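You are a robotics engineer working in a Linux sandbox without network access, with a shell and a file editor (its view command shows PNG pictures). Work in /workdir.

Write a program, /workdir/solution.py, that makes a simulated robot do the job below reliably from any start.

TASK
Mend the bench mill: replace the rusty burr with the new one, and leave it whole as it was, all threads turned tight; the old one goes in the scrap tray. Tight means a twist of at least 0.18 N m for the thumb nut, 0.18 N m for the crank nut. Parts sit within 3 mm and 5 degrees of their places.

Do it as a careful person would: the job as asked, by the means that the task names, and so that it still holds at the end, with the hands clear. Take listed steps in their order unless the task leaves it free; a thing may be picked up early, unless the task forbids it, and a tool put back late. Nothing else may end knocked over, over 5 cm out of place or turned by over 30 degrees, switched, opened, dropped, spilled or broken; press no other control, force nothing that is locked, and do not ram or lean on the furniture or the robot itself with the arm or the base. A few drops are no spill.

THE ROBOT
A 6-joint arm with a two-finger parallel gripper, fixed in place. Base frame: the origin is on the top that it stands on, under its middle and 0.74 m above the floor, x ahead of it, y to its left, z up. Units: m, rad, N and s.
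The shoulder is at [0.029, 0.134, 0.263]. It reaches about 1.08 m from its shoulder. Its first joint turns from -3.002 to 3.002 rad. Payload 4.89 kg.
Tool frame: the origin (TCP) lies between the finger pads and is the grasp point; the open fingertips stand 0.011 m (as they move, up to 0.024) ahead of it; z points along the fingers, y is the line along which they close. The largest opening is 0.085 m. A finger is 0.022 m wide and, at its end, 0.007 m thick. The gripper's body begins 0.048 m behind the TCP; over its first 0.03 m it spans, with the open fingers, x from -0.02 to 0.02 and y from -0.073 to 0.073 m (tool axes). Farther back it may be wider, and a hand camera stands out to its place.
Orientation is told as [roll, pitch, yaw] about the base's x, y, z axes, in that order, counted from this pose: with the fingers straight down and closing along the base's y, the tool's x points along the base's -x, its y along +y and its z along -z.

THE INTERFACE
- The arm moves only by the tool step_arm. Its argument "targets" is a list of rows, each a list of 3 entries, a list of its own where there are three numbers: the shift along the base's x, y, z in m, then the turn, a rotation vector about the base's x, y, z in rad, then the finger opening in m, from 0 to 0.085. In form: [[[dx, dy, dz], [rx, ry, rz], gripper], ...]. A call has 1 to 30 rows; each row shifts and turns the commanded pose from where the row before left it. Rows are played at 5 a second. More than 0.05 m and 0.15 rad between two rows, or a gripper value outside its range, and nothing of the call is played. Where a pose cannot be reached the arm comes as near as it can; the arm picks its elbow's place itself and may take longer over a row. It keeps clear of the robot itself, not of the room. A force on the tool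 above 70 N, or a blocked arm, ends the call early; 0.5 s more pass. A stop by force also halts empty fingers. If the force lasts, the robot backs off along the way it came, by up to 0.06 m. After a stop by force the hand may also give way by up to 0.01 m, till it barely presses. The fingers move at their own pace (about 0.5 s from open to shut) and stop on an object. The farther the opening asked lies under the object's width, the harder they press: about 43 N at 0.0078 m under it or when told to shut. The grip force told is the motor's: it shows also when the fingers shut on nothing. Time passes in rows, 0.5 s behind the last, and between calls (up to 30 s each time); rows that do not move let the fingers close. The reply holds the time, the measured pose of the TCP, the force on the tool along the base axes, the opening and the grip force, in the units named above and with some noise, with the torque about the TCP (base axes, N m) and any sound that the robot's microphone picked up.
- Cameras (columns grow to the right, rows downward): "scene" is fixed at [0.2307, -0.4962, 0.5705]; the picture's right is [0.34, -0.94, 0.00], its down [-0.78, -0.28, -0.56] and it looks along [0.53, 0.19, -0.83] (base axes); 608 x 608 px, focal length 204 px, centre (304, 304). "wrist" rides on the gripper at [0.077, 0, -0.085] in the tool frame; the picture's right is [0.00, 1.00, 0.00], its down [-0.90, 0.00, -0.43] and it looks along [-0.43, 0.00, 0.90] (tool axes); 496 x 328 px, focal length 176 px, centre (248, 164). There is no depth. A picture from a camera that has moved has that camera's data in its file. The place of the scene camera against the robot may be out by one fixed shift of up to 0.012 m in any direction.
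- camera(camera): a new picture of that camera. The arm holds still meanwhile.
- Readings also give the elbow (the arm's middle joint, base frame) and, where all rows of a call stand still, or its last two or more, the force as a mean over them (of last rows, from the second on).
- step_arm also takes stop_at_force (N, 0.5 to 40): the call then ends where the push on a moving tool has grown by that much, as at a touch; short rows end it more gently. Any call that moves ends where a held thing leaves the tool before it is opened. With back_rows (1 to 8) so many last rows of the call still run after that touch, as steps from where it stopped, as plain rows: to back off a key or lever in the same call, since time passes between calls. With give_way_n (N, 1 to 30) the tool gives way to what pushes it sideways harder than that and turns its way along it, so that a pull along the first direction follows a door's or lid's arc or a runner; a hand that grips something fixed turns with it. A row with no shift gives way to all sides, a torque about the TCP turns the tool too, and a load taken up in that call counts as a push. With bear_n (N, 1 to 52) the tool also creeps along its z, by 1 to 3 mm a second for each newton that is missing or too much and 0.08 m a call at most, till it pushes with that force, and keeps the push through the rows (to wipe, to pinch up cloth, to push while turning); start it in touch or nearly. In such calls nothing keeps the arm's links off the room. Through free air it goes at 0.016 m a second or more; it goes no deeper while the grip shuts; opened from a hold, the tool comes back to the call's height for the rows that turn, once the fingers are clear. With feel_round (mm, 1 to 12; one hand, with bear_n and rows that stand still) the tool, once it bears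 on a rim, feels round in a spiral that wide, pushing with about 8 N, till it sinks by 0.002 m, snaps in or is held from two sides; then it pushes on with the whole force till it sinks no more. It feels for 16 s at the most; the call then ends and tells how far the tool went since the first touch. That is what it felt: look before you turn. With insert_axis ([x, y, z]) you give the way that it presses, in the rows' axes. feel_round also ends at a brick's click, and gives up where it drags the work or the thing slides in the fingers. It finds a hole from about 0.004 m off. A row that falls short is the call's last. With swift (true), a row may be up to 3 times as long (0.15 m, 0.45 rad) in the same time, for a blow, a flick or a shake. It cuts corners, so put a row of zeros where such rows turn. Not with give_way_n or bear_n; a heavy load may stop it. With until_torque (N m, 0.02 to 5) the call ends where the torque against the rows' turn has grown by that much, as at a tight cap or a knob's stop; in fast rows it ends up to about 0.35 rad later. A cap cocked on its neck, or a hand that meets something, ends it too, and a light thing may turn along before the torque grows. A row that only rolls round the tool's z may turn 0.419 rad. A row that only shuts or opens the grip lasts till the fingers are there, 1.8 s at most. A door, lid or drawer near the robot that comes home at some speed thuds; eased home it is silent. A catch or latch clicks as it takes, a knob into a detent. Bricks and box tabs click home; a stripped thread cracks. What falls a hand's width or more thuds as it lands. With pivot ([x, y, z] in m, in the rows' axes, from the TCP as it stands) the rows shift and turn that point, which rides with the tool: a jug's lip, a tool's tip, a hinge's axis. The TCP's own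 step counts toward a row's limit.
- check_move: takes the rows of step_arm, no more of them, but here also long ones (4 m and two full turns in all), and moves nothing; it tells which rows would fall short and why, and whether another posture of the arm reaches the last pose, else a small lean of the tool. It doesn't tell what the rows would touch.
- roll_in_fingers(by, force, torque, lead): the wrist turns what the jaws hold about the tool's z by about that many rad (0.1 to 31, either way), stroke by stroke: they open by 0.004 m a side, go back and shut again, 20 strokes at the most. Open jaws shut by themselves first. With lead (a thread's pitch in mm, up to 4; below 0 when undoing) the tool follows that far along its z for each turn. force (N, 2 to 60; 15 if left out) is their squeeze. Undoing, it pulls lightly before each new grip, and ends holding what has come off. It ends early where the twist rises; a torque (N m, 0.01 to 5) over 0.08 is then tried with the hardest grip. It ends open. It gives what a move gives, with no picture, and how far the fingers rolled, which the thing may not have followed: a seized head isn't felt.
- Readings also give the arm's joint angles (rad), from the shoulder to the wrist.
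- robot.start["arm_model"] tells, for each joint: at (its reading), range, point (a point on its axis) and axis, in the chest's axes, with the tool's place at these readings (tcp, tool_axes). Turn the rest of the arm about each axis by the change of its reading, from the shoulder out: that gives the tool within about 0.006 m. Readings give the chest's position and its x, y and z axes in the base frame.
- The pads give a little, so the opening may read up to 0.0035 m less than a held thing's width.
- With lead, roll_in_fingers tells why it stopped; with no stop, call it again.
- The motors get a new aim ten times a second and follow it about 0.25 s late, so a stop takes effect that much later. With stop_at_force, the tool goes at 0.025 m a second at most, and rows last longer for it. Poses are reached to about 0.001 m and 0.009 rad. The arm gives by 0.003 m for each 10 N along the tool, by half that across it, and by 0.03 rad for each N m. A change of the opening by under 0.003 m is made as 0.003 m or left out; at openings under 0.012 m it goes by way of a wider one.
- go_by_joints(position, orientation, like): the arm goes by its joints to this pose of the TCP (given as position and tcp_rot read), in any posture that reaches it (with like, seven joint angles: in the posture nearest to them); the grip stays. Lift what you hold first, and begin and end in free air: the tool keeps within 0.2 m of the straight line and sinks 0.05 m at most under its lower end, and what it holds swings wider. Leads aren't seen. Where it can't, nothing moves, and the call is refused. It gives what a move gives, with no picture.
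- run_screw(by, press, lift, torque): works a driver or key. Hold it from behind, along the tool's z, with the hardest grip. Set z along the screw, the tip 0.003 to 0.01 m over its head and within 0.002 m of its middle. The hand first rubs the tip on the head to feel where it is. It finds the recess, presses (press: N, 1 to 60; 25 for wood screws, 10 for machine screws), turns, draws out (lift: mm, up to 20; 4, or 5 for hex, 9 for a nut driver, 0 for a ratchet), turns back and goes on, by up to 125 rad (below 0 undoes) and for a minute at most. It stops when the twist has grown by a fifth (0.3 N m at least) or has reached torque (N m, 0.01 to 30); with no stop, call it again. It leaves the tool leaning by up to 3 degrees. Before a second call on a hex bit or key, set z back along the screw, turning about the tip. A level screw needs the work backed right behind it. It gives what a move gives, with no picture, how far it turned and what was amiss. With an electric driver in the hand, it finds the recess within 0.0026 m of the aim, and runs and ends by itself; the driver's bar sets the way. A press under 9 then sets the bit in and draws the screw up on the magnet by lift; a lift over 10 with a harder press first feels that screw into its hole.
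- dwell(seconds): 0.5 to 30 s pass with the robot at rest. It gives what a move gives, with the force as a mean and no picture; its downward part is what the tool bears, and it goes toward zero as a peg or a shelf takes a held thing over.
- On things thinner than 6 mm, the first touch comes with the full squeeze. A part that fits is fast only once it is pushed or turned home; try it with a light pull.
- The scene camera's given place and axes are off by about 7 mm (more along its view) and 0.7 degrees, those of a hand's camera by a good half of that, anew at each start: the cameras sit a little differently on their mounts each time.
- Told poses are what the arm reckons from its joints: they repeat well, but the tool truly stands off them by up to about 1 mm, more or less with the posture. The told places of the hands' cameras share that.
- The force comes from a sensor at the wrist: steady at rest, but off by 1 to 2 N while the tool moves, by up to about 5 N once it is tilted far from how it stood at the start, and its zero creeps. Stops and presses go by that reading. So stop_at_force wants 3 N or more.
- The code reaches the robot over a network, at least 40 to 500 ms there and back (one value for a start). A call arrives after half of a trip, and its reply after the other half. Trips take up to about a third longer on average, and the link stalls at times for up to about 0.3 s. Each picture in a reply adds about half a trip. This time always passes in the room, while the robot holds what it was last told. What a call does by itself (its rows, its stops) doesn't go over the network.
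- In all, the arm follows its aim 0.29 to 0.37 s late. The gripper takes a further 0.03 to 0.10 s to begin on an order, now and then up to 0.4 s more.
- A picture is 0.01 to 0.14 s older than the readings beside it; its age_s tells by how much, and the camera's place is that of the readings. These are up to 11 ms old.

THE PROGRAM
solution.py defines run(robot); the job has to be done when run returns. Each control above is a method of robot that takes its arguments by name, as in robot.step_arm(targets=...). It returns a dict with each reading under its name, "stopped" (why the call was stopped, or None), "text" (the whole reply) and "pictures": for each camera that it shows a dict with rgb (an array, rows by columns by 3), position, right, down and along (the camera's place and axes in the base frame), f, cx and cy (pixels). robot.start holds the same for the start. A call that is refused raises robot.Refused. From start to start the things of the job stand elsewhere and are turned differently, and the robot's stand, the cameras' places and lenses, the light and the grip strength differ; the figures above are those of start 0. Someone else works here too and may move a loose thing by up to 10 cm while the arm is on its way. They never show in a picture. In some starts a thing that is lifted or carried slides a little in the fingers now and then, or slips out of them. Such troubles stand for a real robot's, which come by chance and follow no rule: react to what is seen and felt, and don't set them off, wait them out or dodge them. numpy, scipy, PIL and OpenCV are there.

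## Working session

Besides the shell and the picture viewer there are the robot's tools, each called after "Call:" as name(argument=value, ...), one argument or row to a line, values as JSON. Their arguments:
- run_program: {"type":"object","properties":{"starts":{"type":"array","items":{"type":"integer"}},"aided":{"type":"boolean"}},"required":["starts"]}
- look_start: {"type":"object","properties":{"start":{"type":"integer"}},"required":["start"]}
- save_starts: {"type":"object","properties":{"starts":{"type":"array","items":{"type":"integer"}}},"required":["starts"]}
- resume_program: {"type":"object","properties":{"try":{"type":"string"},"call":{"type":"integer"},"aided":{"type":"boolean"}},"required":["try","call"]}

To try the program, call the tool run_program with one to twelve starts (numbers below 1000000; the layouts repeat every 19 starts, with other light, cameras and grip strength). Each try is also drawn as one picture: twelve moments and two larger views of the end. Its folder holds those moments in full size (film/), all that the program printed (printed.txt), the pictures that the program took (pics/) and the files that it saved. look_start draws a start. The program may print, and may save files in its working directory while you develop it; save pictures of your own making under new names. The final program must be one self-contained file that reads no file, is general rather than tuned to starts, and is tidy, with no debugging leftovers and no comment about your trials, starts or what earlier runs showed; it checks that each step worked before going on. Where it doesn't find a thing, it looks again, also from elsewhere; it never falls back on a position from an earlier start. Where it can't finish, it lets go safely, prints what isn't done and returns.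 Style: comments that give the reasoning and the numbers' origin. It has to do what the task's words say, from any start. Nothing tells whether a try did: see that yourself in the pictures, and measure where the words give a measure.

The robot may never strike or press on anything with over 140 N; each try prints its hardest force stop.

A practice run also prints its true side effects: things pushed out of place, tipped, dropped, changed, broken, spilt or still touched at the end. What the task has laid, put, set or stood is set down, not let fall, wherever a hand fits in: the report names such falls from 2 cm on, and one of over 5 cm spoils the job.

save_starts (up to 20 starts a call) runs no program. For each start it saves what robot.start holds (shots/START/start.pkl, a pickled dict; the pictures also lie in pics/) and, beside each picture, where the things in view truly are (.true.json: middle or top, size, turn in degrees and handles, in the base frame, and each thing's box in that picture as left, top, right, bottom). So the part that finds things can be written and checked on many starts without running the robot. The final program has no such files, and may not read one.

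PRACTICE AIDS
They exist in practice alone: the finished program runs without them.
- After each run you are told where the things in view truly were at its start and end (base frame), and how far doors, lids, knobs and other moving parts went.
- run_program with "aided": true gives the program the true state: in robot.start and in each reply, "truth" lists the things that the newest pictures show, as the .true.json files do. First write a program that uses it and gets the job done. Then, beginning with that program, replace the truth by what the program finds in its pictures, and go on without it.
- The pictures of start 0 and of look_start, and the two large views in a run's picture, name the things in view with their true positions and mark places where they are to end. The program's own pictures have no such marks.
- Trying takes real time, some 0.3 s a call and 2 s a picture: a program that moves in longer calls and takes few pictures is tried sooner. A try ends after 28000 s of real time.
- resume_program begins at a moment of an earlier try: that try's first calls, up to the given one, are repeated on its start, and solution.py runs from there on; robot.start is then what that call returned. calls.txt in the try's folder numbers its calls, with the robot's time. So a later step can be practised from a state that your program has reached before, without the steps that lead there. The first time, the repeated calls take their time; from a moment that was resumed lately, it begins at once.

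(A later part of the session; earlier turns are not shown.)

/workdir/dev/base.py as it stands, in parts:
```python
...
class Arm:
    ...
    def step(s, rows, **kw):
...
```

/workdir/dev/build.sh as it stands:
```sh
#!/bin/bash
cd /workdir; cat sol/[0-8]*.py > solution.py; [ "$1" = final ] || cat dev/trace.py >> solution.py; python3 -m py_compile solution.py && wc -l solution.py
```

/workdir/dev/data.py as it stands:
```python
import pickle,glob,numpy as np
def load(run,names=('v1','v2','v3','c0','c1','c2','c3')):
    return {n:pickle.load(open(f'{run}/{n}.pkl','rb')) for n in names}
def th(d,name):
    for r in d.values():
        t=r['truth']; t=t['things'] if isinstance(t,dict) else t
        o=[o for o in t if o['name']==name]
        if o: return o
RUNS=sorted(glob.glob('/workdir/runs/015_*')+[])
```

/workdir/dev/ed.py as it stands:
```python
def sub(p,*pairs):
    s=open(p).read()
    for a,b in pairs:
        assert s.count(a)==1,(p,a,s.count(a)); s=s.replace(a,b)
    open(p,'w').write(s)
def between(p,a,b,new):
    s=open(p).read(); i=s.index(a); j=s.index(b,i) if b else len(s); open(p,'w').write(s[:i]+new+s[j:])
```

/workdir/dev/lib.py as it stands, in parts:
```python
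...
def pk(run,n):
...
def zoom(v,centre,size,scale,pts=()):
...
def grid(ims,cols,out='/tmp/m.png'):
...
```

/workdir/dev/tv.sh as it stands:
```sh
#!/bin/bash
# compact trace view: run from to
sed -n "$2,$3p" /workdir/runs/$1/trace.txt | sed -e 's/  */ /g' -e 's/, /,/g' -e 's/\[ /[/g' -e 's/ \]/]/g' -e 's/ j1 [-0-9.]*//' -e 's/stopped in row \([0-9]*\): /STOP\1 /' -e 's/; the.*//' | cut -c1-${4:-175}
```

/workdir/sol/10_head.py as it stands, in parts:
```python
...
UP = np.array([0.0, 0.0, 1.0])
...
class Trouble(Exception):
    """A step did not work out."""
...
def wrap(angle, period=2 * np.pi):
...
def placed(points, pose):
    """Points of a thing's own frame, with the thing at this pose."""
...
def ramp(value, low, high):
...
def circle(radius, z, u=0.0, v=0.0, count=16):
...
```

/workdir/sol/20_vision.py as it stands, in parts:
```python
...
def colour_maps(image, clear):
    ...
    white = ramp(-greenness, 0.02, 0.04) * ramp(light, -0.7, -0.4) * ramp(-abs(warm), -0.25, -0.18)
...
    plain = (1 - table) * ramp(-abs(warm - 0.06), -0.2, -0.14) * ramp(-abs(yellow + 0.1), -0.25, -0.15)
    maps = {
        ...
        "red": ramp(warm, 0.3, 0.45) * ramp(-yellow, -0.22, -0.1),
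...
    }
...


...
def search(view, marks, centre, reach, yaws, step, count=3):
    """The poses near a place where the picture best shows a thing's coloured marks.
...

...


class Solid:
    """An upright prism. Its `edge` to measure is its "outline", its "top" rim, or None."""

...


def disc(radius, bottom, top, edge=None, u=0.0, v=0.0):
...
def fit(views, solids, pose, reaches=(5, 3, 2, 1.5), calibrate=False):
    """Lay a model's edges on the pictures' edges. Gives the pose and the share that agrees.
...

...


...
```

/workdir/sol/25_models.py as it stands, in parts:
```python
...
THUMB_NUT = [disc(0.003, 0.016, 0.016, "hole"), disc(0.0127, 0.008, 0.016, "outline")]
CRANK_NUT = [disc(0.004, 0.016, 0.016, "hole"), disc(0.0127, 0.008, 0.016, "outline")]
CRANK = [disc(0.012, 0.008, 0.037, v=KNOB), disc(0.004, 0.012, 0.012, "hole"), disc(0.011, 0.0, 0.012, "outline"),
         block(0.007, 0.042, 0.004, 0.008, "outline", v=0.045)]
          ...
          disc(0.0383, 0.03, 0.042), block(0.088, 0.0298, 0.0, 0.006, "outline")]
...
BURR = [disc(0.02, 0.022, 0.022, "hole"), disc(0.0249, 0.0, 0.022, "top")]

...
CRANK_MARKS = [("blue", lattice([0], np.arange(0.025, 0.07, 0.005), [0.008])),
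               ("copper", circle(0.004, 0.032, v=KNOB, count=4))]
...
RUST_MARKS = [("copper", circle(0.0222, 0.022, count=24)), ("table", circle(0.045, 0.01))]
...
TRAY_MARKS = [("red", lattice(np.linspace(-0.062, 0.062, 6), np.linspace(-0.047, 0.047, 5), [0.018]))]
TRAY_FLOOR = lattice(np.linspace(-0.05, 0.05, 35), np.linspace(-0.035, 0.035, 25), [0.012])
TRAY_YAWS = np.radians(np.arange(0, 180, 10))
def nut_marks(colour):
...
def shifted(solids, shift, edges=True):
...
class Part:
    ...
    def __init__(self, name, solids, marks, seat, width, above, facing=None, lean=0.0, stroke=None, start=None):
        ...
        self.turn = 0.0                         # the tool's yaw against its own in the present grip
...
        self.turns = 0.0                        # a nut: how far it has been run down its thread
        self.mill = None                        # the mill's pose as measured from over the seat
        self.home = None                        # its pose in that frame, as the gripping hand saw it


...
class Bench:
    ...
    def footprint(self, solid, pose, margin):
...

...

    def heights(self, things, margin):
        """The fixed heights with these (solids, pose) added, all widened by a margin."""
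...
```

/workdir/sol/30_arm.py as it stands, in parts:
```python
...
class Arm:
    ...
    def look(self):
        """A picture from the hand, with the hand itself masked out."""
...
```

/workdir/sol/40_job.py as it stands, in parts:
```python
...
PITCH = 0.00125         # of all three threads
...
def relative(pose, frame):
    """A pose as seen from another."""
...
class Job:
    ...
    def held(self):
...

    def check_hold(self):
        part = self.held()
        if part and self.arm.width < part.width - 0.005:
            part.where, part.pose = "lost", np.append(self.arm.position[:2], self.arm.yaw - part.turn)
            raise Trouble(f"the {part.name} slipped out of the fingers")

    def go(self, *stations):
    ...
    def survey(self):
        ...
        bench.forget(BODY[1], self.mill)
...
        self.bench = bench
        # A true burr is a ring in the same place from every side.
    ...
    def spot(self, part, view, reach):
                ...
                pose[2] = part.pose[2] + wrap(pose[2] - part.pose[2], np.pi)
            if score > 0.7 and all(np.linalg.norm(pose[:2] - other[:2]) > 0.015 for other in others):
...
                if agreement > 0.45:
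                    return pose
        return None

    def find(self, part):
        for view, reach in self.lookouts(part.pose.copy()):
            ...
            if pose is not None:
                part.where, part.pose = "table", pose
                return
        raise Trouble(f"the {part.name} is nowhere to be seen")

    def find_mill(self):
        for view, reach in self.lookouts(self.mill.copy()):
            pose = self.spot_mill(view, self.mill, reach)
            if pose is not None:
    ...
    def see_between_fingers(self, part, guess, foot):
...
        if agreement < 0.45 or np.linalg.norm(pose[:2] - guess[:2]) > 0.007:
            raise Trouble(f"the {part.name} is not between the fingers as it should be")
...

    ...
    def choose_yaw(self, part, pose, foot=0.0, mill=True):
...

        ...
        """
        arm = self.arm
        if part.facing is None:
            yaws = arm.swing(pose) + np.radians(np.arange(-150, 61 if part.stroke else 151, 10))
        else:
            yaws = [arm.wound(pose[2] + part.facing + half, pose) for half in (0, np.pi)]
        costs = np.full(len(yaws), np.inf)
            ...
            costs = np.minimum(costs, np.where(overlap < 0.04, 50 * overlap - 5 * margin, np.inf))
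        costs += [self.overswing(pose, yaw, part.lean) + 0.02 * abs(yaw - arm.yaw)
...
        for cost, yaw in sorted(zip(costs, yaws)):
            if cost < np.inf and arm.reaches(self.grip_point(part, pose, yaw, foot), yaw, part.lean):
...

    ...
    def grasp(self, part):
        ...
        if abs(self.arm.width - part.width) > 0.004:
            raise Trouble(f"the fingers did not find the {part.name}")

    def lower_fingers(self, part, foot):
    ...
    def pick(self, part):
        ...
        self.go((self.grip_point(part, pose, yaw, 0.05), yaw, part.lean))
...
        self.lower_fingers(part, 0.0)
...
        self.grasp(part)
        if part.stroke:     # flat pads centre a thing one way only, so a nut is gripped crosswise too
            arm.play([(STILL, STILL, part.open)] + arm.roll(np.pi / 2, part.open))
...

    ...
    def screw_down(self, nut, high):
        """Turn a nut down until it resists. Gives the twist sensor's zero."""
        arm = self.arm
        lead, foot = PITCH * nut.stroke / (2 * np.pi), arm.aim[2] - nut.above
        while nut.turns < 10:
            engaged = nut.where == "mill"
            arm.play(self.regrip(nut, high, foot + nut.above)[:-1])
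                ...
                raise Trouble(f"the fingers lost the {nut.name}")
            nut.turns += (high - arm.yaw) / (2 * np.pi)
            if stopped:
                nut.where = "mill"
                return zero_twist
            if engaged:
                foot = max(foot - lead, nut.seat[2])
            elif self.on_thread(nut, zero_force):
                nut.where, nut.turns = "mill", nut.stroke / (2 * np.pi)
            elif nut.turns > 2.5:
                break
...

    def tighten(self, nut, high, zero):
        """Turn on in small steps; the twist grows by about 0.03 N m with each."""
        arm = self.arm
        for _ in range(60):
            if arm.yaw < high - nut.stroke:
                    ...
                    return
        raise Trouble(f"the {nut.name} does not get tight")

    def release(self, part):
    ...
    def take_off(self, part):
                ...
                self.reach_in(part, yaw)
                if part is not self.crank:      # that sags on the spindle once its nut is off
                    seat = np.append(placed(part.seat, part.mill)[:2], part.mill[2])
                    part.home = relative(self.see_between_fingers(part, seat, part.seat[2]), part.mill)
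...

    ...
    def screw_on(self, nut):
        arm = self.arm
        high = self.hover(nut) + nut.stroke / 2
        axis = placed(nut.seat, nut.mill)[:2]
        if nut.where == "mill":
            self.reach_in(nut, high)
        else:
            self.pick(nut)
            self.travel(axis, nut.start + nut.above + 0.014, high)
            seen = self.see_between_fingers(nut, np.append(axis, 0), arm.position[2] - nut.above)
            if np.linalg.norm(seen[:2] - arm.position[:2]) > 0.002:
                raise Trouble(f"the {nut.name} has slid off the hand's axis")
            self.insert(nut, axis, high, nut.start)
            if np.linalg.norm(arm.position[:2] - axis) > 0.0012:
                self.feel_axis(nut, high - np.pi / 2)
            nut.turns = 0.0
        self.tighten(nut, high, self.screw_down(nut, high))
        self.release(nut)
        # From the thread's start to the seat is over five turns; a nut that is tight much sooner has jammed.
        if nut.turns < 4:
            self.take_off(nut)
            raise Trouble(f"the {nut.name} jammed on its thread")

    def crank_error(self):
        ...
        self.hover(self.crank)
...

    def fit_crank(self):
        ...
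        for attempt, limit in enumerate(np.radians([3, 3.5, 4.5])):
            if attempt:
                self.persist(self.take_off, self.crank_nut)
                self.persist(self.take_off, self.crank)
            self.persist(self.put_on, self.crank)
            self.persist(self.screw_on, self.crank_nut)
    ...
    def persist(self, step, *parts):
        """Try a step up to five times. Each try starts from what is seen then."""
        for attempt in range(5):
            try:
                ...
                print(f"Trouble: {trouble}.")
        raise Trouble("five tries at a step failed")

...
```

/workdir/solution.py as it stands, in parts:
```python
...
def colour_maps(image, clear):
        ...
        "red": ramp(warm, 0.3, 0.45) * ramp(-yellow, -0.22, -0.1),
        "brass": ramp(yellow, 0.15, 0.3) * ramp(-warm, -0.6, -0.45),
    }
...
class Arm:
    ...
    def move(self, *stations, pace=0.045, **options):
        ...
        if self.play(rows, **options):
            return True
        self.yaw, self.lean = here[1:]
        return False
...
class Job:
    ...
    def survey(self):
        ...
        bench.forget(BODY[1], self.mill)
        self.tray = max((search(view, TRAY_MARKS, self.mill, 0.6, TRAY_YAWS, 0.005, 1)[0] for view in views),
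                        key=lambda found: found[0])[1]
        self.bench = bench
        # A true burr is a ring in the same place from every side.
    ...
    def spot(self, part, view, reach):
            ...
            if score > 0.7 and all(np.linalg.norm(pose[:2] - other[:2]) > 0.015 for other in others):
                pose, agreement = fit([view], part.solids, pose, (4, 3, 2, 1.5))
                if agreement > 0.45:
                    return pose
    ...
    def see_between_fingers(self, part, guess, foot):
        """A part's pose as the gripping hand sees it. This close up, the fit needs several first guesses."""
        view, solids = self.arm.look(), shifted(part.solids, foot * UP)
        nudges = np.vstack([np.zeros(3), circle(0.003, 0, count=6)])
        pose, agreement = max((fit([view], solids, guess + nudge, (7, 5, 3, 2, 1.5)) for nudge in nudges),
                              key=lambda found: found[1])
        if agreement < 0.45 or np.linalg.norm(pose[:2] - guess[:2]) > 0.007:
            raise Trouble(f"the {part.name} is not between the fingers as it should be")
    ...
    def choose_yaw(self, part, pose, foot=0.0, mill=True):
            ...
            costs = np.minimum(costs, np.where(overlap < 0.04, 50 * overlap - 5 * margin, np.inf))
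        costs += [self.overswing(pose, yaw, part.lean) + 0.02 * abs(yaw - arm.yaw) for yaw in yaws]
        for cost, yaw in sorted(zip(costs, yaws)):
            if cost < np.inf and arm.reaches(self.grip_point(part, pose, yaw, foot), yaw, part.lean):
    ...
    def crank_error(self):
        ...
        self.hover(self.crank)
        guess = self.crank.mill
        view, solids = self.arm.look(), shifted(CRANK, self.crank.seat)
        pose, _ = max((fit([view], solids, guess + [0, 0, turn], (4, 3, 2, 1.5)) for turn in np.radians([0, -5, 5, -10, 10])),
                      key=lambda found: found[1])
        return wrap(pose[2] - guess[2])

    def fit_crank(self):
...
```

```bash
cd /workdir; python3 - <<'P'
exec(open('dev/ed.py').read())
sub('sol/20_vision.py',
('''        "brass": ramp(yellow, 0.15, 0.3) * ramp(-warm, -0.6, -0.45),''',
 '''        "brass": np.maximum(ramp(yellow, 0.15, 0.3) * ramp(-warm, -0.6, -0.45), glare),'''),
('''    plain = (1 - table)''','''    # Where polished metal mirrors a lamp, its colour is washed out.
    glare = (1 - table) * ramp(image[..., :2].min(-1), 225, 245) * ramp(light, 0.05, 0.12)
    plain = (1 - table)'''))
open('sol/20_vision.py','a').write('''

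def best_fit(view, solids, guesses, reaches):
    """A fit can settle on the wrong edges, so it is started from several guesses."""
    return max((fit([view], solids, guess, reaches) for guess in guesses), key=lambda found: found[1])


def around(pose, radius):
    return pose + np.vstack([np.zeros(3), circle(radius, 0, count=6)])
''')
sub('sol/25_models.py',
('''BURR = [disc''','''CUP = disc(0.033, 0.0, 0.04)
BURR = [disc'''),
('''TRAY_MARKS =''','''CUP_MARKS = [("white", np.vstack([circle(0.024, 0.038), circle(0.012, 0.038, count=8)])),
             ("not white", circle(0.046, 0.038))]
TRAY_MARKS ='''),
('''    def heights(self, things''','''    def note(self, solid, pose):
        """Add a thing that the pictures do not outline against the top."""
        self.fixed = np.maximum(self.fixed, self.footprint(solid, pose, 0) * solid.rim[0, 2])

    def heights(self, things'''),
('''        self.turns = 0.0  ''','''        self.blocked = []                       # tool yaws at which the fingers met something beside it
        self.turns = 0.0  '''))
sub('sol/40_job.py',
('''        self.tray = max((search(view, TRAY_MARKS, self.mill, 0.6, TRAY_YAWS, 0.005, 1)[0] for view in views),
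                        key=lambda found: found[0])[1]
''','''        self.tray = search_all(views, TRAY_MARKS, self.mill, TRAY_YAWS)[1]
        # The white cup's wall mirrors the green top; only its mouth stands out.
        score, pose = search_all(views, CUP_MARKS, self.mill, [0])
        if score > 0.85:
            bench.note(CUP, pose)
'''),
('''                pose, agreement = fit([view], part.solids, pose, (4, 3, 2, 1.5))
''','''                pose, agreement = best_fit(view, part.solids, around(pose, 0.003), (4, 3, 2, 1.5))
'''),
('''        """A part's pose as the gripping hand sees it. This close up, the fit needs several first guesses."""
        view, solids = self.arm.look(), shifted(part.solids, foot * UP)
        nudges = np.vstack([np.zeros(3), circle(0.003, 0, count=6)])
        pose, agreement = max((fit([view], solids, guess + nudge, (7, 5, 3, 2, 1.5)) for nudge in nudges),
                              key=lambda found: found[1])
''','''        """A part's pose as the gripping hand sees it."""
        pose, agreement = best_fit(self.arm.look(), shifted(part.solids, foot * UP), around(guess, 0.003), (7, 5, 3, 2, 1.5))
'''),
('''        guess = self.crank.mill
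        view, solids = self.arm.look(), shifted(CRANK, self.crank.seat)
        pose, _ = max((fit([view], solids, guess + [0, 0, turn], (4, 3, 2, 1.5)) for turn in np.radians([0, -5, 5, -10, 10])),
                      key=lambda found: found[1])
        return wrap(pose[2] - guess[2])
''','''        guesses = self.crank.mill + np.radians([0, -5, 5, -10, 10])[:, None] * UP
        pose, _ = best_fit(self.arm.look(), shifted(CRANK, self.crank.seat), guesses, (4, 3, 2, 1.5))
        return wrap(pose[2] - self.crank.mill[2])
'''),
('''        costs += [self.overswing(pose, yaw, part.lean) + 0.02 * abs(yaw - arm.yaw) for yaw in yaws]
''','''        costs += [self.overswing(pose, yaw, part.lean) + 0.02 * abs(yaw - arm.yaw)
                  + 2 * sum(np.cos(yaw - blocked) ** 2 for blocked in part.blocked) for yaw in yaws]
'''),
('''        self.lower_fingers(part, 0.0)
        self.grasp(part)
''','''        part.blocked.append(yaw)
        self.lower_fingers(part, 0.0)
        part.blocked.clear()
        self.grasp(part)
'''))
sub('sol/20_vision.py',
('''class Solid:''','''def search_all(views, marks, centre, yaws):
    """The best score and pose that any of these pictures gives on the whole table."""
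    return max((search(view, marks, centre, 0.6, yaws, 0.005, 1)[0] for view in views), key=lambda found: found[0])


class Solid:'''))
P
cat > /tmp/b.py <<'P'
exec(open('/workdir/dev/lib.py').read())
import os,re
for R in sorted(os.listdir('/workdir/runs')):
    if R[:3] not in('020','023'): continue
    L=open(f'/workdir/runs/{R}/trace.txt').read().split('\n'); step=''; out=[]
    for i,l in enumerate(L):
        if l.startswith('=='): step=l
        if 'PIC pick' in l and 'nut' in step:
            v=pk(R,int(l.split()[0][1:])); S,M=(THUMB_NUT,nut_marks('brass')) if 'thumb' in step else (CRANK_NUT,nut_marks('dark'))
            f=search(v,M,np.array(v.arm['position']),0.15,[0],0.002); s,p=min(f,key=lambda a:np.linalg.norm(a[1][:2]-v.arm['position'][:2]))
            q,a=best_fit(v,S,around(p,0.003),(4,3,2,1.5)); out.append('%s %.2f %.2f (%.1f %.1f)'%(step[12],s,a,*((q[:2]-v.arm['position'][:2])*1e3)))
    print(R,' | '.join(out))
P
python3 /tmp/b.py
```

```text
020_start41 t 0.91 0.86 (-0.5 -0.7) | t 1.00 0.82 (1.1 0.5) | t 1.00 0.94 (-0.3 0.4) | c 1.00 0.94 (-0.0 0.6)
020_start46 t 1.00 0.92 (0.7 -0.7) | t 1.00 1.00 (-0.2 0.2) | c 1.00 1.00 (0.4 -0.2)
020_start47 t 1.00 0.90 (0.2 -0.6) | t 1.00 0.98 (-0.1 -0.3) | c 1.00 1.00 (0.0 -0.9)
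020_start53 t 1.00 0.98 (-0.9 -0.4) | t 0.96 0.96 (-0.0 -0.2) | t 1.00 1.00 (-1.3 -1.2) | c 1.00 1.00 (0.5 -0.4)
023_start100 t 1.00 0.88 (-0.3 -0.4) | t 1.00 0.96 (0.9 0.2) | t 1.00 0.98 (0.1 0.6) | c 1.00 0.88 (0.7 -0.5)
023_start101 t 1.00 0.98 (-0.4 0.3) | t 1.00 0.98 (-0.2 -0.5) | t 1.00 0.86 (0.8 0.0) | c 1.00 1.00 (1.1 -0.8)
023_start102 t 1.00 0.98 (-0.8 0.7) | t 1.00 1.00 (0.8 0.8) | c 1.00 1.00 (0.4 -0.5)
023_start105 t 0.86 0.98 (0.2 0.6) | t 0.84 0.92 (0.6 -0.5) | t 0.84 0.96 (0.2 -0.8) | t 0.85 0.92 (1.1 -0.7) | t 0.83 0.96 (0.3 0.8) | t 0.83 0.98 (0.4 0.4) | t 0.83 0.98 (-0.1 0.4) | t 1.00 0.96 (0.4 -1.0) | c 1.00 1.00 (0.5 -1.0)
```

```bash
cd /workdir; python3 - <<'P'
exec(open('dev/ed.py').read())
sub('sol/40_job.py',
('''                part.where, part.pose = "table", pose
                return
        raise Trouble(f"the {part.name} is nowhere to be seen")
''','''                part.where, part.pose = "table", pose
                return
        if part.mill is not None and np.linalg.norm(part.pose[:2] - placed(part.seat, self.mill)[:2]) < 0.015:
            part.where = "mill"
            raise Trouble(f"the {part.name} is not on the table, so it has dropped onto its post")
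        raise Trouble(f"the {part.name} is nowhere to be seen")
'''),
('''                if part is not self.crank:      # that sags on the spindle once its nut is off
''','''                if part.home is None and part is not self.crank:    # that sags once its nut is off
'''),
('''        arm = self.arm
        yaw = self.hover(part)
        self.pick(part)
''','''        arm = self.arm
        self.take_off(part)     # a try that failed may have left it askew on the mill
        yaw = self.hover(part)
        self.pick(part)
'''),
('''        high = self.hover(nut) + nut.stroke / 2
        axis = placed(nut.seat, nut.mill)[:2]
        if nut.where == "mill":
            self.reach_in(nut, high)
        else:
            self.pick(nut)
            self.travel(axis, nut.start + nut.above + 0.014, high)
            seen = self.see_between_fingers(nut, np.append(axis, 0), arm.position[2] - nut.above)
            if np.linalg.norm(seen[:2] - arm.position[:2]) > 0.002:
                raise Trouble(f"the {nut.name} has slid off the hand's axis")
            self.insert(nut, axis, high, nut.start)
            if np.linalg.norm(arm.position[:2] - axis) > 0.0012:
                self.feel_axis(nut, high - np.pi / 2)
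            nut.turns = 0.0
        self.tighten(nut, high, self.screw_down(nut, high))
        self.release(nut)
        # From the thread's start to the seat is over five turns; a nut that is tight much sooner has jammed.
        if nut.turns < 4:
            self.take_off(nut)
            raise Trouble(f"the {nut.name} jammed on its thread")
''','''        self.take_off(nut)      # after a failed try the thread is begun afresh
        high = self.hover(nut) + nut.stroke / 2
        axis = placed(nut.seat, nut.mill)[:2]
        self.pick(nut)
        self.travel(axis, nut.start + nut.above + 0.014, high)
        seen = self.see_between_fingers(nut, np.append(axis, 0), arm.position[2] - nut.above)
        if np.linalg.norm(seen[:2] - arm.position[:2]) > 0.002:
            raise Trouble(f"the {nut.name} has slid off the hand's axis")
        self.insert(nut, axis, high, nut.start)
        if np.linalg.norm(arm.position[:2] - axis) > 0.0012:
            self.feel_axis(nut, high - np.pi / 2)
        self.tighten(nut, high, self.screw_down(nut, high))
        self.release(nut)
'''),
('''        lead, foot = PITCH * nut.stroke / (2 * np.pi), arm.aim[2] - nut.above
        while nut.turns < 10:
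''','''        lead, foot, turns = PITCH * nut.stroke / (2 * np.pi), arm.aim[2] - nut.above, 0.0
        while turns < 10:
'''),
('''            nut.turns += (high - arm.yaw) / (2 * np.pi)
            if stopped:
                nut.where = "mill"
                return zero_twist
''','''            turns += (high - arm.yaw) / (2 * np.pi)
            if stopped:
                nut.where = "mill"
                # From the thread's start to the seat is over five turns.
                if turns < 4:
                    raise Trouble(f"the {nut.name} jams on its thread")
                return zero_twist
'''),
('''                nut.where, nut.turns = "mill", nut.stroke / (2 * np.pi)
            elif nut.turns > 2.5:''','''                nut.where, turns = "mill", nut.stroke / (2 * np.pi)
            elif turns > 2.5:'''),
('''            if attempt:
                self.persist(self.take_off, self.crank_nut)
                self.persist(self.take_off, self.crank)
''','''            if attempt:
                self.persist(self.take_off, self.crank_nut)
'''),
('''        """Try a step up to five times. Each try starts from what is seen then."""
        for attempt in range(5):''','''        """Try a step up to eight times. Each try starts from what is seen then."""
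        for attempt in range(8):'''),
('"five tries at a step failed"','"eight tries at a step failed"'))
sub('sol/25_models.py',('''        self.turns = 0.0                        # a nut: how far it has been run down its thread
''',''))
P
grep -n "screw_down" runs/023_start10[012]/trace.txt | grep -i "stopped" | cut -c1-210 | head -20; grep -c . sol/40_job.py
```

```text
runs/023_start100/trace.txt:421:#346 852.2 screw_down<screw_on [ 412.8 -400.7  130.1] [0.002, -0.005, 1.075] F [-0.1, 1.2, 1.0] Mz -0.14 w 0.0241 j1 -1.105 until_torque stopped in row 5: the torque grew by the 
runs/023_start100/trace.txt:503:#418 1014.0 screw_down<screw_on [ 544.9 -343.4  130. ] [0.004, 0.002, -0.363] F [-0.3, 1.4, 1.2] Mz -0.03 w 0.0261 j1 -0.845 until_torque stopped in row 8: the torque grew by the
runs/023_start100/trace.txt:593:#488 1172.1 screw_down<screw_on [ 478.9 -371.9  195.8] [-0.006, 0.0, 0.899] F [0.0, 0.1, 1.4] Mz -0.16 w 0.0241 j1 -0.969 until_torque stopped in row 5: the torque grew by the am
runs/023_start101/trace.txt:411:#337 901.1 screw_down<screw_on [ 430.8 -305.   130.2] [0.002, 0.002, -1.176] F [-0.9, -0.5, 1.7] Mz -0.09 w 0.0255 j1 -0.972 until_torque stopped in row 8: the torque grew by the
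runs/023_start101/trace.txt:506:#422 1098.5 screw_down<screw_on [ 562.4 -364.9  130.4] [-0.001, 0.004, -1.199] F [-1.6, -0.8, 0.7] Mz -0.01 w 0.0255 j1 -0.846 until_torque stopped in row 8: the torque grew by t
runs/023_start101/trace.txt:599:#495 1276.8 screw_down<screw_on [ 497.  -335.2  193.1] [-0.001, 0.004, 2.749] F [-1.8, -0.3, 2.2] Mz -0.05 w 0.0255 j1 -0.902 until_torque stopped in row 18: the torque grew by t
runs/023_start102/trace.txt:405:#334 864.0 screw_down<screw_on [ 364.4 -415.1  130.2] [0.003, 0.005, 0.396] F [0.4, 1.3, 0.5] Mz -0.17 w 0.0239 j1 -1.199 until_torque stopped in row 5: the torque grew by the am
runs/023_start102/trace.txt:490:#409 1042.8 screw_down<screw_on [ 507.5 -402.2  130.6] [0.006, 0.002, -0.572] F [0.8, 1.3, 0.2] Mz -0.06 w 0.0256 j1 -0.958 until_torque stopped in row 8: the torque grew by the 
runs/023_start102/trace.txt:582:#481 1216.2 screw_down<screw_on [ 436.  -408.9  193.2] [0.002, 0.0, -3.044] F [0.7, 0.5, 0.5] Mz 0.0 w 0.0239 j1 -1.07 until_torque stopped in row 18: the torque grew by the amou
595
```

```bash
cd /workdir; python3 - <<'P'
exec(open('dev/ed.py').read())
sub('sol/40_job.py',
('''    def check_hold(self):
        part = self.held()
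        if part and self.arm.width < part.width - 0.005:
            part.where, part.pose = "lost", np.append(self.arm.position[:2], self.arm.yaw - part.turn)
            raise Trouble(f"the {part.name} slipped out of the fingers")
''','''    def lose(self, part, how):
        part.where, part.pose = "lost", np.append(self.arm.position[:2], self.arm.yaw - part.turn)
        raise Trouble(f"the {part.name} {how}")

    def check_hold(self):
        part = self.held()
        if part and self.arm.width < part.width - 0.005:
            self.lose(part, "slipped out of the fingers")
'''),
('''            raise Trouble(f"the fingers did not find the {part.name}")
''','''            self.lose(part, "is not where the fingers shut")
'''),
('''            if stopped:
                nut.where = "mill"
                # From the thread's start to the seat is over five turns.
                if turns < 4:
                    raise Trouble(f"the {nut.name} jams on its thread")
                return zero_twist
''','''            if stopped and self.tighten(nut, high, zero_twist):
                nut.where = "mill"
                if turns < 4:       # from the thread's start to the seat is over five turns
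                    raise Trouble(f"the {nut.name} jams on its thread")
                return
'''),
('''        """Turn a nut down until it resists. Gives the twist sensor's zero."""''','''        """Run a nut down its thread until it resists, and tighten it."""'''),
('''        """Turn on in small steps; the twist grows by about 0.03 N m with each."""
        arm = self.arm
        for _ in range(60):''','''        """Turn on in small steps; on its seat the twist grows by about 0.03 N m with each. True once tight."""
        arm = self.arm
        for _ in range(40):'''),
('''                    return
        raise Trouble(f"the {nut.name} does not get tight")''','''                    return True
        return False'''),
('''        self.tighten(nut, high, self.screw_down(nut, high))
''','''        self.screw_down(nut, high)
'''))
P
cat > dev/inject.py <<'P'

# ---- development only: drop parts on purpose, once each, to exercise the recovery
_done=set()
def _drop(s,part,key):
    if (id(part),key) in _done or (part.name,key) not in _DROPS: return
    _done.add((id(part),key)); _w('** DROP',part.name,key)
    s.arm.play([(STILL,STILL,part.open)]*3+[(STILL,STILL,part.shut)]); s.check_hold()
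_gh=Job.go_height
def _lift(s,part):
    clear=(0.118 if part in s.thumb_nuts else 0.18)+part.above
    if (id(part),'lift') not in _done and (part.name,'lift') in _DROPS and part is not s.thumb_nuts[1]:
        s.feel_to(s.arm.aim[2]+0.028,14); _drop(s,part,'lift')
    return _lo(s,part)
_lo=Job.lift_off; Job.lift_off=_lift
_ins=Job.insert
def _insert(s,part,*a):
    if part is not s.thumb_nuts[1]: _drop(s,part,'over')
    return _ins(s,part,*a)
Job.insert=_insert
P
python3 - <<'P'
import re,glob
for r in sorted(glob.glob('/workdir/runs/02[03]*/trace.txt')):
    out=[];n=0
    for l in open(r):
        if ' tighten<' in l: n+=1
        if 'release<screw_on' in l: out.append(n); n=0
    print(r[14:27],out)
P
dev/build.sh; cat dev/inject.py >> solution.py; echo '_DROPS={("crank","lift"),("hopper","lift"),("rusty burr","lift"),("new burr","over"),("hopper","over"),("crank","over")}' >> solution.py
```

```text
020_start41/t [20, 13, 12]
020_start46/t [8, 14, 24]
020_start47/t [12, 18, 7]
020_start53/t [11, 11, 9]
023_start100/ [7, 20, 7]
023_start101/ [19, 25, 21]
023_start102/ [10, 24, 12]
023_start105/ [12, 15, 25]
1240 solution.py
```

Call:
run_program(
  starts=[105,106],
  aided=true,
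)

```text
start 105: the program ran to its end; ended at 682 s after 267 calls; force stops 2, the hardest at 70 N; side effects: none; picture: runs/024_start105/film.png
truly, at the start (base frame, m): bench mill middle [0.427, -0.364, 0.089], turned -25.0 degrees; grinding cone middle [0.427, -0.364, 0.086], turned -25.0 degrees; burr middle [0.212, -0.544, 0.011], turned -171.0 degrees; copper hopper middle [0.427, -0.364, 0.123], turned -25.0 degrees; mill crank middle [0.445, -0.325, 0.172], turned 65.0 degrees; thumb nut middle [0.362, -0.334, 0.112], turned -25.0 degrees; thumb nut middle [0.493, -0.394, 0.112], turned -25.0 degrees; crank nut middle [0.427, -0.364, 0.174], turned -25.0 degrees; rusty burr middle [0.427, -0.364, 0.087], turned -25.0 degrees; burr scrap top [0.652, -0.38, 0.004], turned 0.0 degrees
truly, at the end (base frame, m): bench mill middle [0.427, -0.364, 0.089], turned -25.0 degrees; grinding cone middle [0.427, -0.364, 0.086], turned -25.0 degrees; burr middle [0.212, -0.544, 0.011], turned -171.0 degrees; copper hopper middle [0.426, -0.364, 0.123], turned -25.0 degrees; mill crank middle [0.393, -0.225, 0.012], turned 4.0 degrees; thumb nut middle [0.567, -0.484, 0.008], turned 53.0 degrees; thumb nut middle [0.547, -0.264, 0.008], turned -170.0 degrees; crank nut middle [0.447, -0.524, 0.008], turned 145.0 degrees; rusty burr middle [0.427, -0.364, 0.087], turned -25.0 degrees; burr scrap top [0.652, -0.38, 0.004], turned 0.0 degrees; leaflet middle [0.499, -0.084, 0.133], turned 8.0 degrees
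Trouble: the crank slipped out of the fingers.
Trouble: the hopper slipped out of the fingers.
Trouble: the arm did not get to where it was sent.
Trouble: the arm did not get to where it was sent.
Trouble: the arm did not get to where it was sent.
Trouble: the arm did not get to where it was sent.
Trouble: the arm did not get to where it was sent.
Trouble: the arm did not get to where it was sent.
Trouble: the arm did not get to where it was sent.
Trouble: the arm did not get to where it was sent.
The job is not done: eight tries at a step failed. crank nut: table, not mill, crank: table, not mill, thumb nut: table, not mill, thumb nut: table, not mill, hopper: table, not mill, rusty burr: mill, not tray, new burr: table, not mill
sim end 682.4

start 106: the program ran to its end; ended at 655 s after 267 calls; force stops 0; side effects: none; picture: runs/024_start106/film.png
truly, at the start (base frame, m): bench mill middle [0.468, -0.348, 0.089], turned 13.0 degrees; grinding cone middle [0.468, -0.348, 0.086], turned 13.0 degrees; burr middle [0.268, -0.341, 0.011], turned 102.0 degrees; copper hopper middle [0.468, -0.348, 0.123], turned 13.0 degrees; mill crank middle [0.459, -0.307, 0.173], turned 103.0 degrees; thumb nut middle [0.398, -0.365, 0.112], turned 13.0 degrees; thumb nut middle [0.538, -0.331, 0.112], turned 13.0 degrees; crank nut middle [0.468, -0.348, 0.174], turned 13.0 degrees; rusty burr middle [0.468, -0.348, 0.087], turned 13.0 degrees; burr scrap top [0.702, -0.38, 0.004], turned 0.0 degrees; white grounds cup middle [0.587, -0.595, 0.019], turned -14.0 degrees
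truly, at the end (base frame, m): bench mill middle [0.468, -0.347, 0.089], turned 13.0 degrees; burr middle [0.268, -0.341, 0.011], turned 102.0 degrees; copper hopper middle [0.468, -0.347, 0.123], turned 13.0 degrees; mill crank middle [0.412, -0.184, 0.012], turned -80.0 degrees; thumb nut middle [0.628, -0.268, 0.008], turned 68.0 degrees; thumb nut middle [0.588, -0.468, 0.008], turned 53.0 degrees; crank nut middle [0.489, -0.488, 0.008], turned -137.0 degrees; rusty burr middle [0.468, -0.347, 0.087], turned 13.0 degrees; burr scrap top [0.702, -0.38, 0.004], turned 0.0 degrees; leaflet middle [0.645, -0.07, 0.133], turned -1.0 degrees
Trouble: the crank slipped out of the fingers.
Trouble: the hopper slipped out of the fingers.
Trouble: the arm did not get to where it was sent.
Trouble: the arm did not get to where it was sent.
Trouble: the arm did not get to where it was sent.
Trouble: the arm did not get to where it was sent.
Trouble: the arm did not get to where it was sent.
Trouble: the arm did not get to where it was sent.
Trouble: the arm did not get to where it was sent.
Trouble: the arm did not get to where it was sent.
The job is not done: eight tries at a step failed. crank nut: table, not mill, crank: table, not mill, thumb nut: table, not mill, thumb nut: table, not mill, hopper: table, not mill, rusty burr: mill, not tray, new burr: table, not mill
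sim end 655.0
```

```bash
cd /workdir; for r in 024_start105 024_start106; do for n in $(grep -n "DROP" runs/$r/trace.txt | cut -d: -f1); do dev/tv.sh $r $n $((n+42)) 165 | grep -v "feel_to\|go_height" | awk '!(/fit spot/ && seen[$2]++>1)' | head -24; echo ....; done; done
```

```text
** DROP crank lift
#59 166.6 take_off<persist [427.4 -364.1 208.4] [-0.004,-0.002,-2.004] F [0.0,-1.1,-0.6] Mz 0.01 w 0.012 
!! TROUBLE the crank slipped out of the fingers
#60 167.9 recover<persist [427.4 -364. 208.4] [-0.004,-0.002,-2.004] F [-0.2,-0.8,-0.2] Mz -0.01 w 0.026 
#63 174.8 go<travel [490.7 -300.3 300.] [0.004,0.0,-2.348] F [-0.2,-0.1,0.2] Mz 0.03 w 0.0848 
#64 PIC look_at<lookouts ('mill crank',[0.393,-0.225,0.012],4.0,86) ('leaflet',[0.499,-0.084,0.133],8.0,0)
 search spot<find [(0.79,[357.0,-204.0,260.0]),(0.75,[331.0,-242.0,315.0])]
 fit spot<find [357.4 -204.1 260.] -> [355.5 -206.93 270.53] 0.62 
 fit spot<find [360.4 -204.1 260.] -> [359.57 -206.36 270.1] 0.69 
== take_off thumb nut
#65 180.4 go<travel [492.3 -395.3 250.2] [0.004,0.002,-0.436] F [-0.2,-0.7,0.1] Mz 0.02 w 0.0848 
#66 PIC hover<take_off
 fit hover<take_off [426.9 -364.7 335.] -> [426.95 -364.41 335.06] 1.00 
#67 183.0 go<reach_in [492. -394.8 250.2] [0.004,0.002,0.351] F [-0.5,-0.7,0.4] Mz 0.01 w 0.0408 
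#70 189.3 feel_axis<take_off [491.9 -394.6 130.2] [0.004,0.002,0.349] F [-0.3,-0.6,0.7] Mz 0.02 w 0.0408 
#71 190.7 grasp<feel_axis [492. -395.3 130.8] [0.002,0.001,0.349] F [0.7,-3.4,2.4] Mz 0.0 w 0.026 
#72 192.2 feel_axis<take_off [492.4 -395.5 130.4] [0.002,0.001,0.349] F [-0.6,-0.6,0.5] Mz 0.02 w 0.0404 
#73 194.1 feel_axis<take_off [492.5 -395.6 130.3] [0.0,0.0,-1.224] F [-0.1,-0.5,0.2] Mz 0.02 w 0.0404 
#74 195.4 grasp<feel_axis [492.8 -395.2 130.3] [0.002,0.0,-1.222] F [0.9,0.0,1.0] Mz 0.03 w 0.026 
#75 196.9 feel_axis<take_off [492.7 -395.3 130.2] [0.002,0.0,-1.222] F [-0.4,-0.6,0.3] Mz 0.0 w 0.0404 
#76 200.4 unscrew<take_off [493.1 -394.7 130.5] [0.002,0.002,0.354] F [2.3,1.6,0.9] Mz -0.03 w 0.026 
#77 201.6 on_thread<unscrew [493.1 -394.7 130.5] [0.002,0.002,0.354] F [4.1,-0.6,-6.8] Mz 0.0 w 0.026 
#78 206.5 unscrew<take_off [493. -394.7 130.7] [0.004,0.004,0.354] F [2.7,2.1,1.2] Mz -0.03 w 0.026 
#79 207.6 on_thread<unscrew [493. -394.7 130.7] [0.004,0.002,0.354] F [4.4,0.0,-6.8] Mz -0.01 w 0.026 
....
** DROP hopper lift
#209 563.0 take_off<persist [426.8 -364.9 175.2] [0.0,0.002,-0.433] F [-0.1,-0.4,-0.4] Mz -0.03 w 0.0664 
!! TROUBLE the hopper slipped out of the fingers
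#210 564.3 recover<persist [426.7 -364.9 175.1] [0.0,0.002,-0.433] F [0.0,-0.4,-0.7] Mz -0.04 w 0.0804 
#213 573.5 go<travel [490. -301. 299.7] [0.0,-0.002,-2.353] F [-0.3,0.0,0.7] Mz -0.03 w 0.0853 
#214 PIC look_at<lookouts
 search spot<find [(0.94,[397.0,-389.0,345.0]),(0.87,[375.0,-387.0,140.0])]
 fit spot<find [396.8 -388.9 345.] -> [400.12 -393.7 342.39] 0.47 
 fit spot<find [399.8 -388.9 345.] -> [401.19 -394.73 342.48] 0.48 
== scrap rusty burr
#215 576.9 go<travel [696. -303.9 299.5] [0.002,0.003,-2.15] F [-1.0,0.0,1.0] Mz -0.01 w 0.0853 
#216 PIC look_at<lookouts
 search find_tray<scrap_in_tray [(0.87,[651.0,-384.0,170.0])]
#218 581.4 go<travel [427.4 -364.4 249.5] [0.0,0.626,-1.394] F [3.6,-0.5,0.5] Mz 0.27 w 0.0853 
#219 PIC hover<take_off
 fit hover<take_off [427.2 -364.9 335.1] -> [427.22 -364.63 335.19] 0.83 
#220 583.0 go<reach_in [427.9 -367.7 249.7] [0.0,0.626,-1.394] F [3.4,-0.7,-0.1] Mz 0.24 w 0.0652 
!! TROUBLE the arm did not get to where it was sent
#222 586.0 recover<persist [428. -368.1 160.7] [0.0,0.632,-1.395] F [3.4,-0.6,0.7] Mz 0.25 w 0.0792 
#225 594.0 go<travel [700.2 -307.5 299.5] [0.0,0.002,-2.149] F [-0.7,-0.7,0.4] Mz -0.01 w 0.0853 
#226 PIC look_at<lookouts
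 search find_tray<scrap_in_tray [(0.88,[651.0,-380.0,170.0])]
#227 598.2 go<travel [427.1 -364. 249.6] [-0.004,0.63,-1.391] F [3.3,-1.3,0.6] Mz 0.24 w 0.0853 
#228 PIC hover<take_off
....
** DROP crank lift
#59 157.1 take_off<persist [469.2 -348.5 208.3] [-0.002,0.0,-1.333] F [-0.2,0.1,-0.8] Mz -0.03 w 0.012 
!! TROUBLE the crank slipped out of the fingers
#60 158.3 recover<persist [469.2 -348.5 208.3] [-0.002,0.0,-1.333] F [-0.3,-0.1,-0.8] Mz -0.01 w 0.0259 
#63 165.7 go<travel [527.5 -279.5 300.3] [0.002,0.004,-2.273] F [0.0,-0.3,-0.5] Mz 0.0 w 0.0851 
#64 PIC look_at<lookouts ('mill crank',[0.412,-0.184,0.012],-80.0,86)
 search spot<find [(0.6,[363.0,-188.0,245.0]),(0.56,[341.0,-196.0,255.0])]
#65 169.8 go<travel [550.9 -385.6 299.9] [0.004,0.002,2.71] F [-0.1,0.6,-0.7] Mz 0.0 w 0.0851 
#66 PIC look_at<lookouts
 search spot<find [(0.6,[389.0,-188.0,195.0]),(0.51,[367.0,-188.0,240.0])]
#67 174.6 go<travel [557. -245.1 450.6] [0.002,0.003,-2.279] F [-0.3,0.1,-0.3] Mz 0.01 w 0.0851 
#68 PIC look_at<lookouts
 search spot<find [(0.81,[373.0,-154.0,215.0]),(0.63,[367.0,-176.0,235.0])]
 fit spot<find [373.2 -154.5 215.] -> [380.1 -148.91 205.31] 0.34 
 fit spot<find [376.2 -154.5 215.] -> [381.34 -152.45 204.94] 0.33 
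== take_off thumb nut
#69 181.4 go<travel [538.6 -330.3 249.8] [0.003,0.002,0.246] F [-0.4,0.0,-0.4] Mz 0.03 w 0.0851 
#70 PIC hover<take_off
 fit hover<take_off [469.1 -347.9 13.7] -> [468.21 -347.83 13.36] 0.96 
#71 183.8 go<reach_in [537.9 -331. 249.9] [0.003,0.002,1.028] F [0.0,-0.4,-0.6] Mz -0.01 w 0.0403 
#74 189.9 feel_axis<take_off [537.9 -331.2 131.2] [0.004,0.002,1.026] F [-0.2,0.0,-0.1] Mz -0.01 w 0.0403 
#75 191.2 grasp<feel_axis [538.6 -331.2 131.4] [0.0,0.002,1.026] F [1.6,-1.4,3.1] Mz -0.04 w 0.0259 
#76 192.6 feel_axis<take_off [537.9 -330.6 130.5] [0.0,0.002,1.026] F [0.2,0.4,-0.2] Mz -0.01 w 0.04 
#77 194.6 feel_axis<take_off [538. -330.7 130.5] [-0.002,0.002,-0.546] F [-0.4,0.1,-0.5] Mz -0.01 w 0.04 
....
** DROP hopper lift
#215 554.0 take_off<persist [468.6 -347.5 175.3] [-0.007,-0.003,0.241] F [-0.5,0.4,-0.7] Mz -0.03 w 0.0664 
!! TROUBLE the hopper slipped out of the fingers
#216 555.3 recover<persist [468.6 -347.5 175.2] [-0.007,-0.004,0.232] F [-0.4,0.3,-0.9] Mz -0.03 w 0.0803 
#219 565.0 go<travel [527. -279.1 299.9] [0.002,-0.002,-2.278] F [-0.4,0.3,-0.7] Mz -0.01 w 0.0851 
#220 PIC look_at<lookouts
 search spot<find [(0.89,[415.0,-376.0,195.0]),(0.88,[423.0,-406.0,15.0])]
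 fit spot<find [414.6 -375.5 15.] -> [416.88 -379.13 16.17] 0.50 
 fit spot<find [417.6 -375.5 15.] -> [417.94 -378.77 16.3] 0.48 
== scrap rusty burr
#221 568.3 go<travel [744.2 -299.8 299.5] [0.003,0.006,-2.112] F [-0.3,0.4,-0.9] Mz -0.02 w 0.0851 
#222 PIC look_at<lookouts
 search find_tray<scrap_in_tray [(0.93,[703.0,-378.0,170.0])]
#224 572.4 go<travel [468.7 -347. 250.3] [0.002,0.63,-1.485] F [0.9,1.1,2.1] Mz 0.07 w 0.0851 
#225 PIC hover<take_off
 fit hover<take_off [468.9 -347. 13.4] -> [468.06 -347.34 13.45] 0.77 
#226 574.4 go<reach_in [468.6 -350. 249.9] [0.002,0.632,-1.482] F [0.5,0.1,1.8] Mz 0.0 w 0.0653 
!! TROUBLE the arm did not get to where it was sent
#228 579.1 recover<persist [468.4 -350.4 158.8] [0.0,0.635,-1.485] F [0.4,0.7,2.0] Mz 0.02 w 0.0792 
!! TROUBLE the arm did not get to where it was sent
#231 584.4 recover<persist [468.2 -350.1 237.5] [0.0,0.632,-1.486] F [0.9,0.7,2.4] Mz 0.05 w 0.0851 
#234 591.5 go<travel [748.6 -300.1 299.6] [0.0,-0.003,-2.101] F [-0.4,0.2,-0.7] Mz -0.01 w 0.0851 
#235 PIC look_at<lookouts
 search find_tray<scrap_in_tray [(0.97,[703.0,-378.0,0.0])]
....
```

```bash
cd /workdir; python3 - <<'P'
import re,glob,collections
D=collections.defaultdict(list)
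for r in sorted(glob.glob('/workdir/runs/0[12]*/trace.txt')):
    if '024' in r: continue
    step=''
    for l in open(r):
        if l.startswith('=='): step=' '.join(l.split()[2:])
        if l.startswith('   fit spot<'): D[step,l.split()[1]].append(float(l.split(']')[-1]))
for k,v in sorted(D.items()): print(k,len(v),sorted(v)[:9])
P
```

```text
('crank', 'spot<find') 3 [0.56, 0.75, 1.0]
('crank', 'spot<pick') 21 [0.22, 0.25, 0.29, 0.36, 0.47, 0.47, 0.5, 0.65, 0.82]
('crank nut', 'spot<pick') 8 [0.88, 0.92, 0.98, 1.0, 1.0, 1.0, 1.0, 1.0]
('hopper', 'spot<find') 2 [0.99, 1.0]
('hopper', 'spot<pick') 11 [0.95, 0.96, 0.99, 0.99, 1.0, 1.0, 1.0, 1.0, 1.0]
('new burr', 'spot<find') 2 [0.88, 0.97]
('new burr', 'spot<pick') 15 [0.91, 0.92, 0.96, 0.97, 0.99, 0.99, 0.99, 1.0, 1.0]
('thumb nut', 'spot<find') 9 [0.43, 0.8, 0.92, 0.96, 0.96, 0.98, 1.0, 1.0, 1.0]
('thumb nut', 'spot<pick') 30 [0.27, 0.31, 0.35, 0.37, 0.39, 0.41, 0.51, 0.52, 0.6]
```

```bash
cd /workdir; cat > /tmp/b.py <<'P'
exec(open('/workdir/dev/lib.py').read())
import os,re
ims=[]
for R in sorted(os.listdir('/workdir/runs')):
    if R[:3] not in('017','018','020','023'): continue
    L=open(f'/workdir/runs/{R}/trace.txt').read().split('\n'); step=''; out=[]
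    for i,l in enumerate(L):
        if l.startswith('=='): step=l
        if ('PIC pick' in l or 'PIC look_at' in l) and step.endswith('crank'):
            v=pk(R,int(l.split()[0][1:]))
            f=search(v,CRANK_MARKS,np.array(v.arm['position']),0.2,np.radians(np.arange(0,360,5)),0.002); s,p=f[0]
            q,a=best_fit(v,CRANK,around(p,0.003),(4,3,2,1.5))
            q2,a2=best_fit(v,CRANK,[g for t in (0,-.07,.07) for g in around(p+[0,0,t],0.004)],(6,4,3,2,1.5))
            out.append('%s %.2f %.2f (%.1f %.1f %.1f) %.2f (%.1f %.1f %.1f) from(%.1f %.1f %.1f)'%(l.split()[2][:4],s,a,*((q[:2]-v.arm['position'][:2])*1e3),q[2]*57.3,a2,*((q2[:2]-v.arm['position'][:2])*1e3),q2[2]*57.3,*((p[:2]-v.arm['position'][:2])*1e3),p[2]*57.3))
    for o in out: print(R,o)
v=pk('024_start105',64); ims.append(zoom(v,[0.393,-0.225,0.012],(400,300),3))
v=pk('024_start106',64); ims.append(zoom(v,[0.412,-0.184,0.012],(400,300),3)); grid(ims,2)
P
python3 /tmp/b.py
```

```text
017_start20 pick 1.00 0.93 (-0.1 -1.4 83.9) 0.96 (-0.1 -1.4 83.9) from(4.0 -2.0 80.0)
017_start20 pick 1.00 0.97 (0.6 -0.5 116.4) 0.97 (0.6 -0.5 116.4) from(6.0 2.0 115.0)
017_start20 look 1.00 0.97 (26.8 -54.0 113.9) 0.97 (26.8 -54.0 113.9) from(30.0 -52.0 115.0)
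017_start24 pick 1.00 0.93 (1.5 -1.8 32.5) 0.93 (1.5 -1.8 32.6) from(-2.0 -4.0 25.0)
017_start24 pick 1.00 0.93 (1.9 -1.0 38.6) 0.93 (1.9 -1.0 38.6) from(4.0 0.0 35.0)
017_start24 pick 1.00 0.93 (1.4 -1.0 30.8) 0.93 (1.4 -1.0 30.9) from(-2.0 -4.0 25.0)
017_start24 look 1.00 0.88 (-58.6 -70.0 29.3) 0.88 (-58.6 -70.1 29.3) from(-60.0 -72.0 25.0)
017_start24 pick 1.00 0.95 (2.9 -7.0 30.8) 0.95 (2.9 -7.0 30.7) from(2.0 -8.0 25.0)
017_start24 pick 1.00 0.95 (7.3 -0.7 30.9) 0.95 (7.3 -0.7 30.8) from(6.0 -2.0 25.0)
017_start24 pick 1.00 0.93 (4.8 -5.9 37.9) 0.93 (4.8 -5.9 37.9) from(8.0 -4.0 40.0)
020_start41 pick 1.00 0.50 (6.7 13.8 156.5) 0.54 (5.8 14.2 157.4) from(8.0 14.0 155.0)
020_start41 pick 1.00 0.83 (-6.0 -13.2 156.2) 0.83 (-6.0 -13.2 156.1) from(-4.0 -10.0 160.0)
020_start41 pick 1.00 0.91 (0.7 -0.1 156.1) 0.92 (0.7 -0.1 156.1) from(4.0 0.0 155.0)
020_start46 pick 1.00 0.92 (0.3 -0.5 33.0) 0.92 (0.3 -0.5 32.9) from(-4.0 -4.0 25.0)
020_start46 look 1.00 1.00 (-56.3 -70.6 31.0) 1.00 (-56.3 -70.6 31.0) from(-56.0 -72.0 30.0)
020_start46 pick 1.00 0.91 (-0.5 -0.1 33.3) 0.92 (-0.5 -0.1 33.2) from(-2.0 -2.0 30.0)
020_start47 pick 1.00 0.93 (-0.5 -0.5 334.2) 0.93 (-0.5 -0.4 334.2) from(0.0 -2.0 335.0)
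020_start53 pick 1.00 0.93 (0.7 -0.5 50.9) 0.93 (0.7 -0.6 50.9) from(0.0 -2.0 45.0)
023_start100 pick 1.00 0.91 (0.7 -1.5 32.4) 0.93 (0.7 -1.5 32.4) from(0.0 -2.0 30.0)
023_start101 pick 1.00 0.86 (-0.6 -1.4 323.5) 0.92 (-0.6 -1.4 323.5) from(-4.0 0.0 320.0)
023_start102 pick 1.00 0.95 (-0.6 -0.2 279.0) 0.95 (-0.6 -0.2 279.0) from(0.0 -4.0 280.0)
023_start105 pick 1.00 0.89 (-0.8 0.1 287.7) 0.89 (-0.8 0.1 287.7) from(0.0 0.0 290.0)
```

View /tmp/m.png

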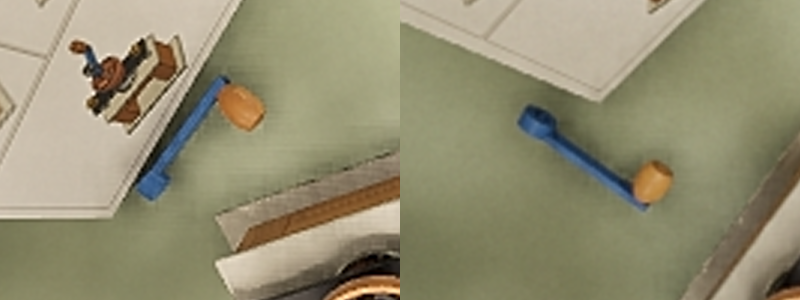

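```bash
cd /workdir; python3 - <<'P'
exec(open('dev/ed.py').read())
sub('sol/40_job.py',
('''            if score > 0.7 and all(np.linalg.norm(pose[:2] - other[:2]) > 0.015 for other in others):
''','''            under_mill = np.all(abs(relative(pose, self.mill)[:2]) < BODY[1].rim[:, :2].max(0))
            if score > 0.7 and not under_mill and all(np.linalg.norm(pose[:2] - other[:2]) > 0.015 for other in others):
'''),
('''                if agreement > 0.45:
                    return pose
        return None

    def find(''','''                if agreement > 0.72:
                    return pose
        return None

    def find('''))
P
dev/build.sh; cat dev/inject.py >> solution.py; echo '_DROPS={("thumb nut","lift"),("hopper","lift"),("rusty burr","lift"),("new burr","over"),("hopper","over"),("crank nut","over")}' >> solution.py
```

```text
1241 solution.py
```

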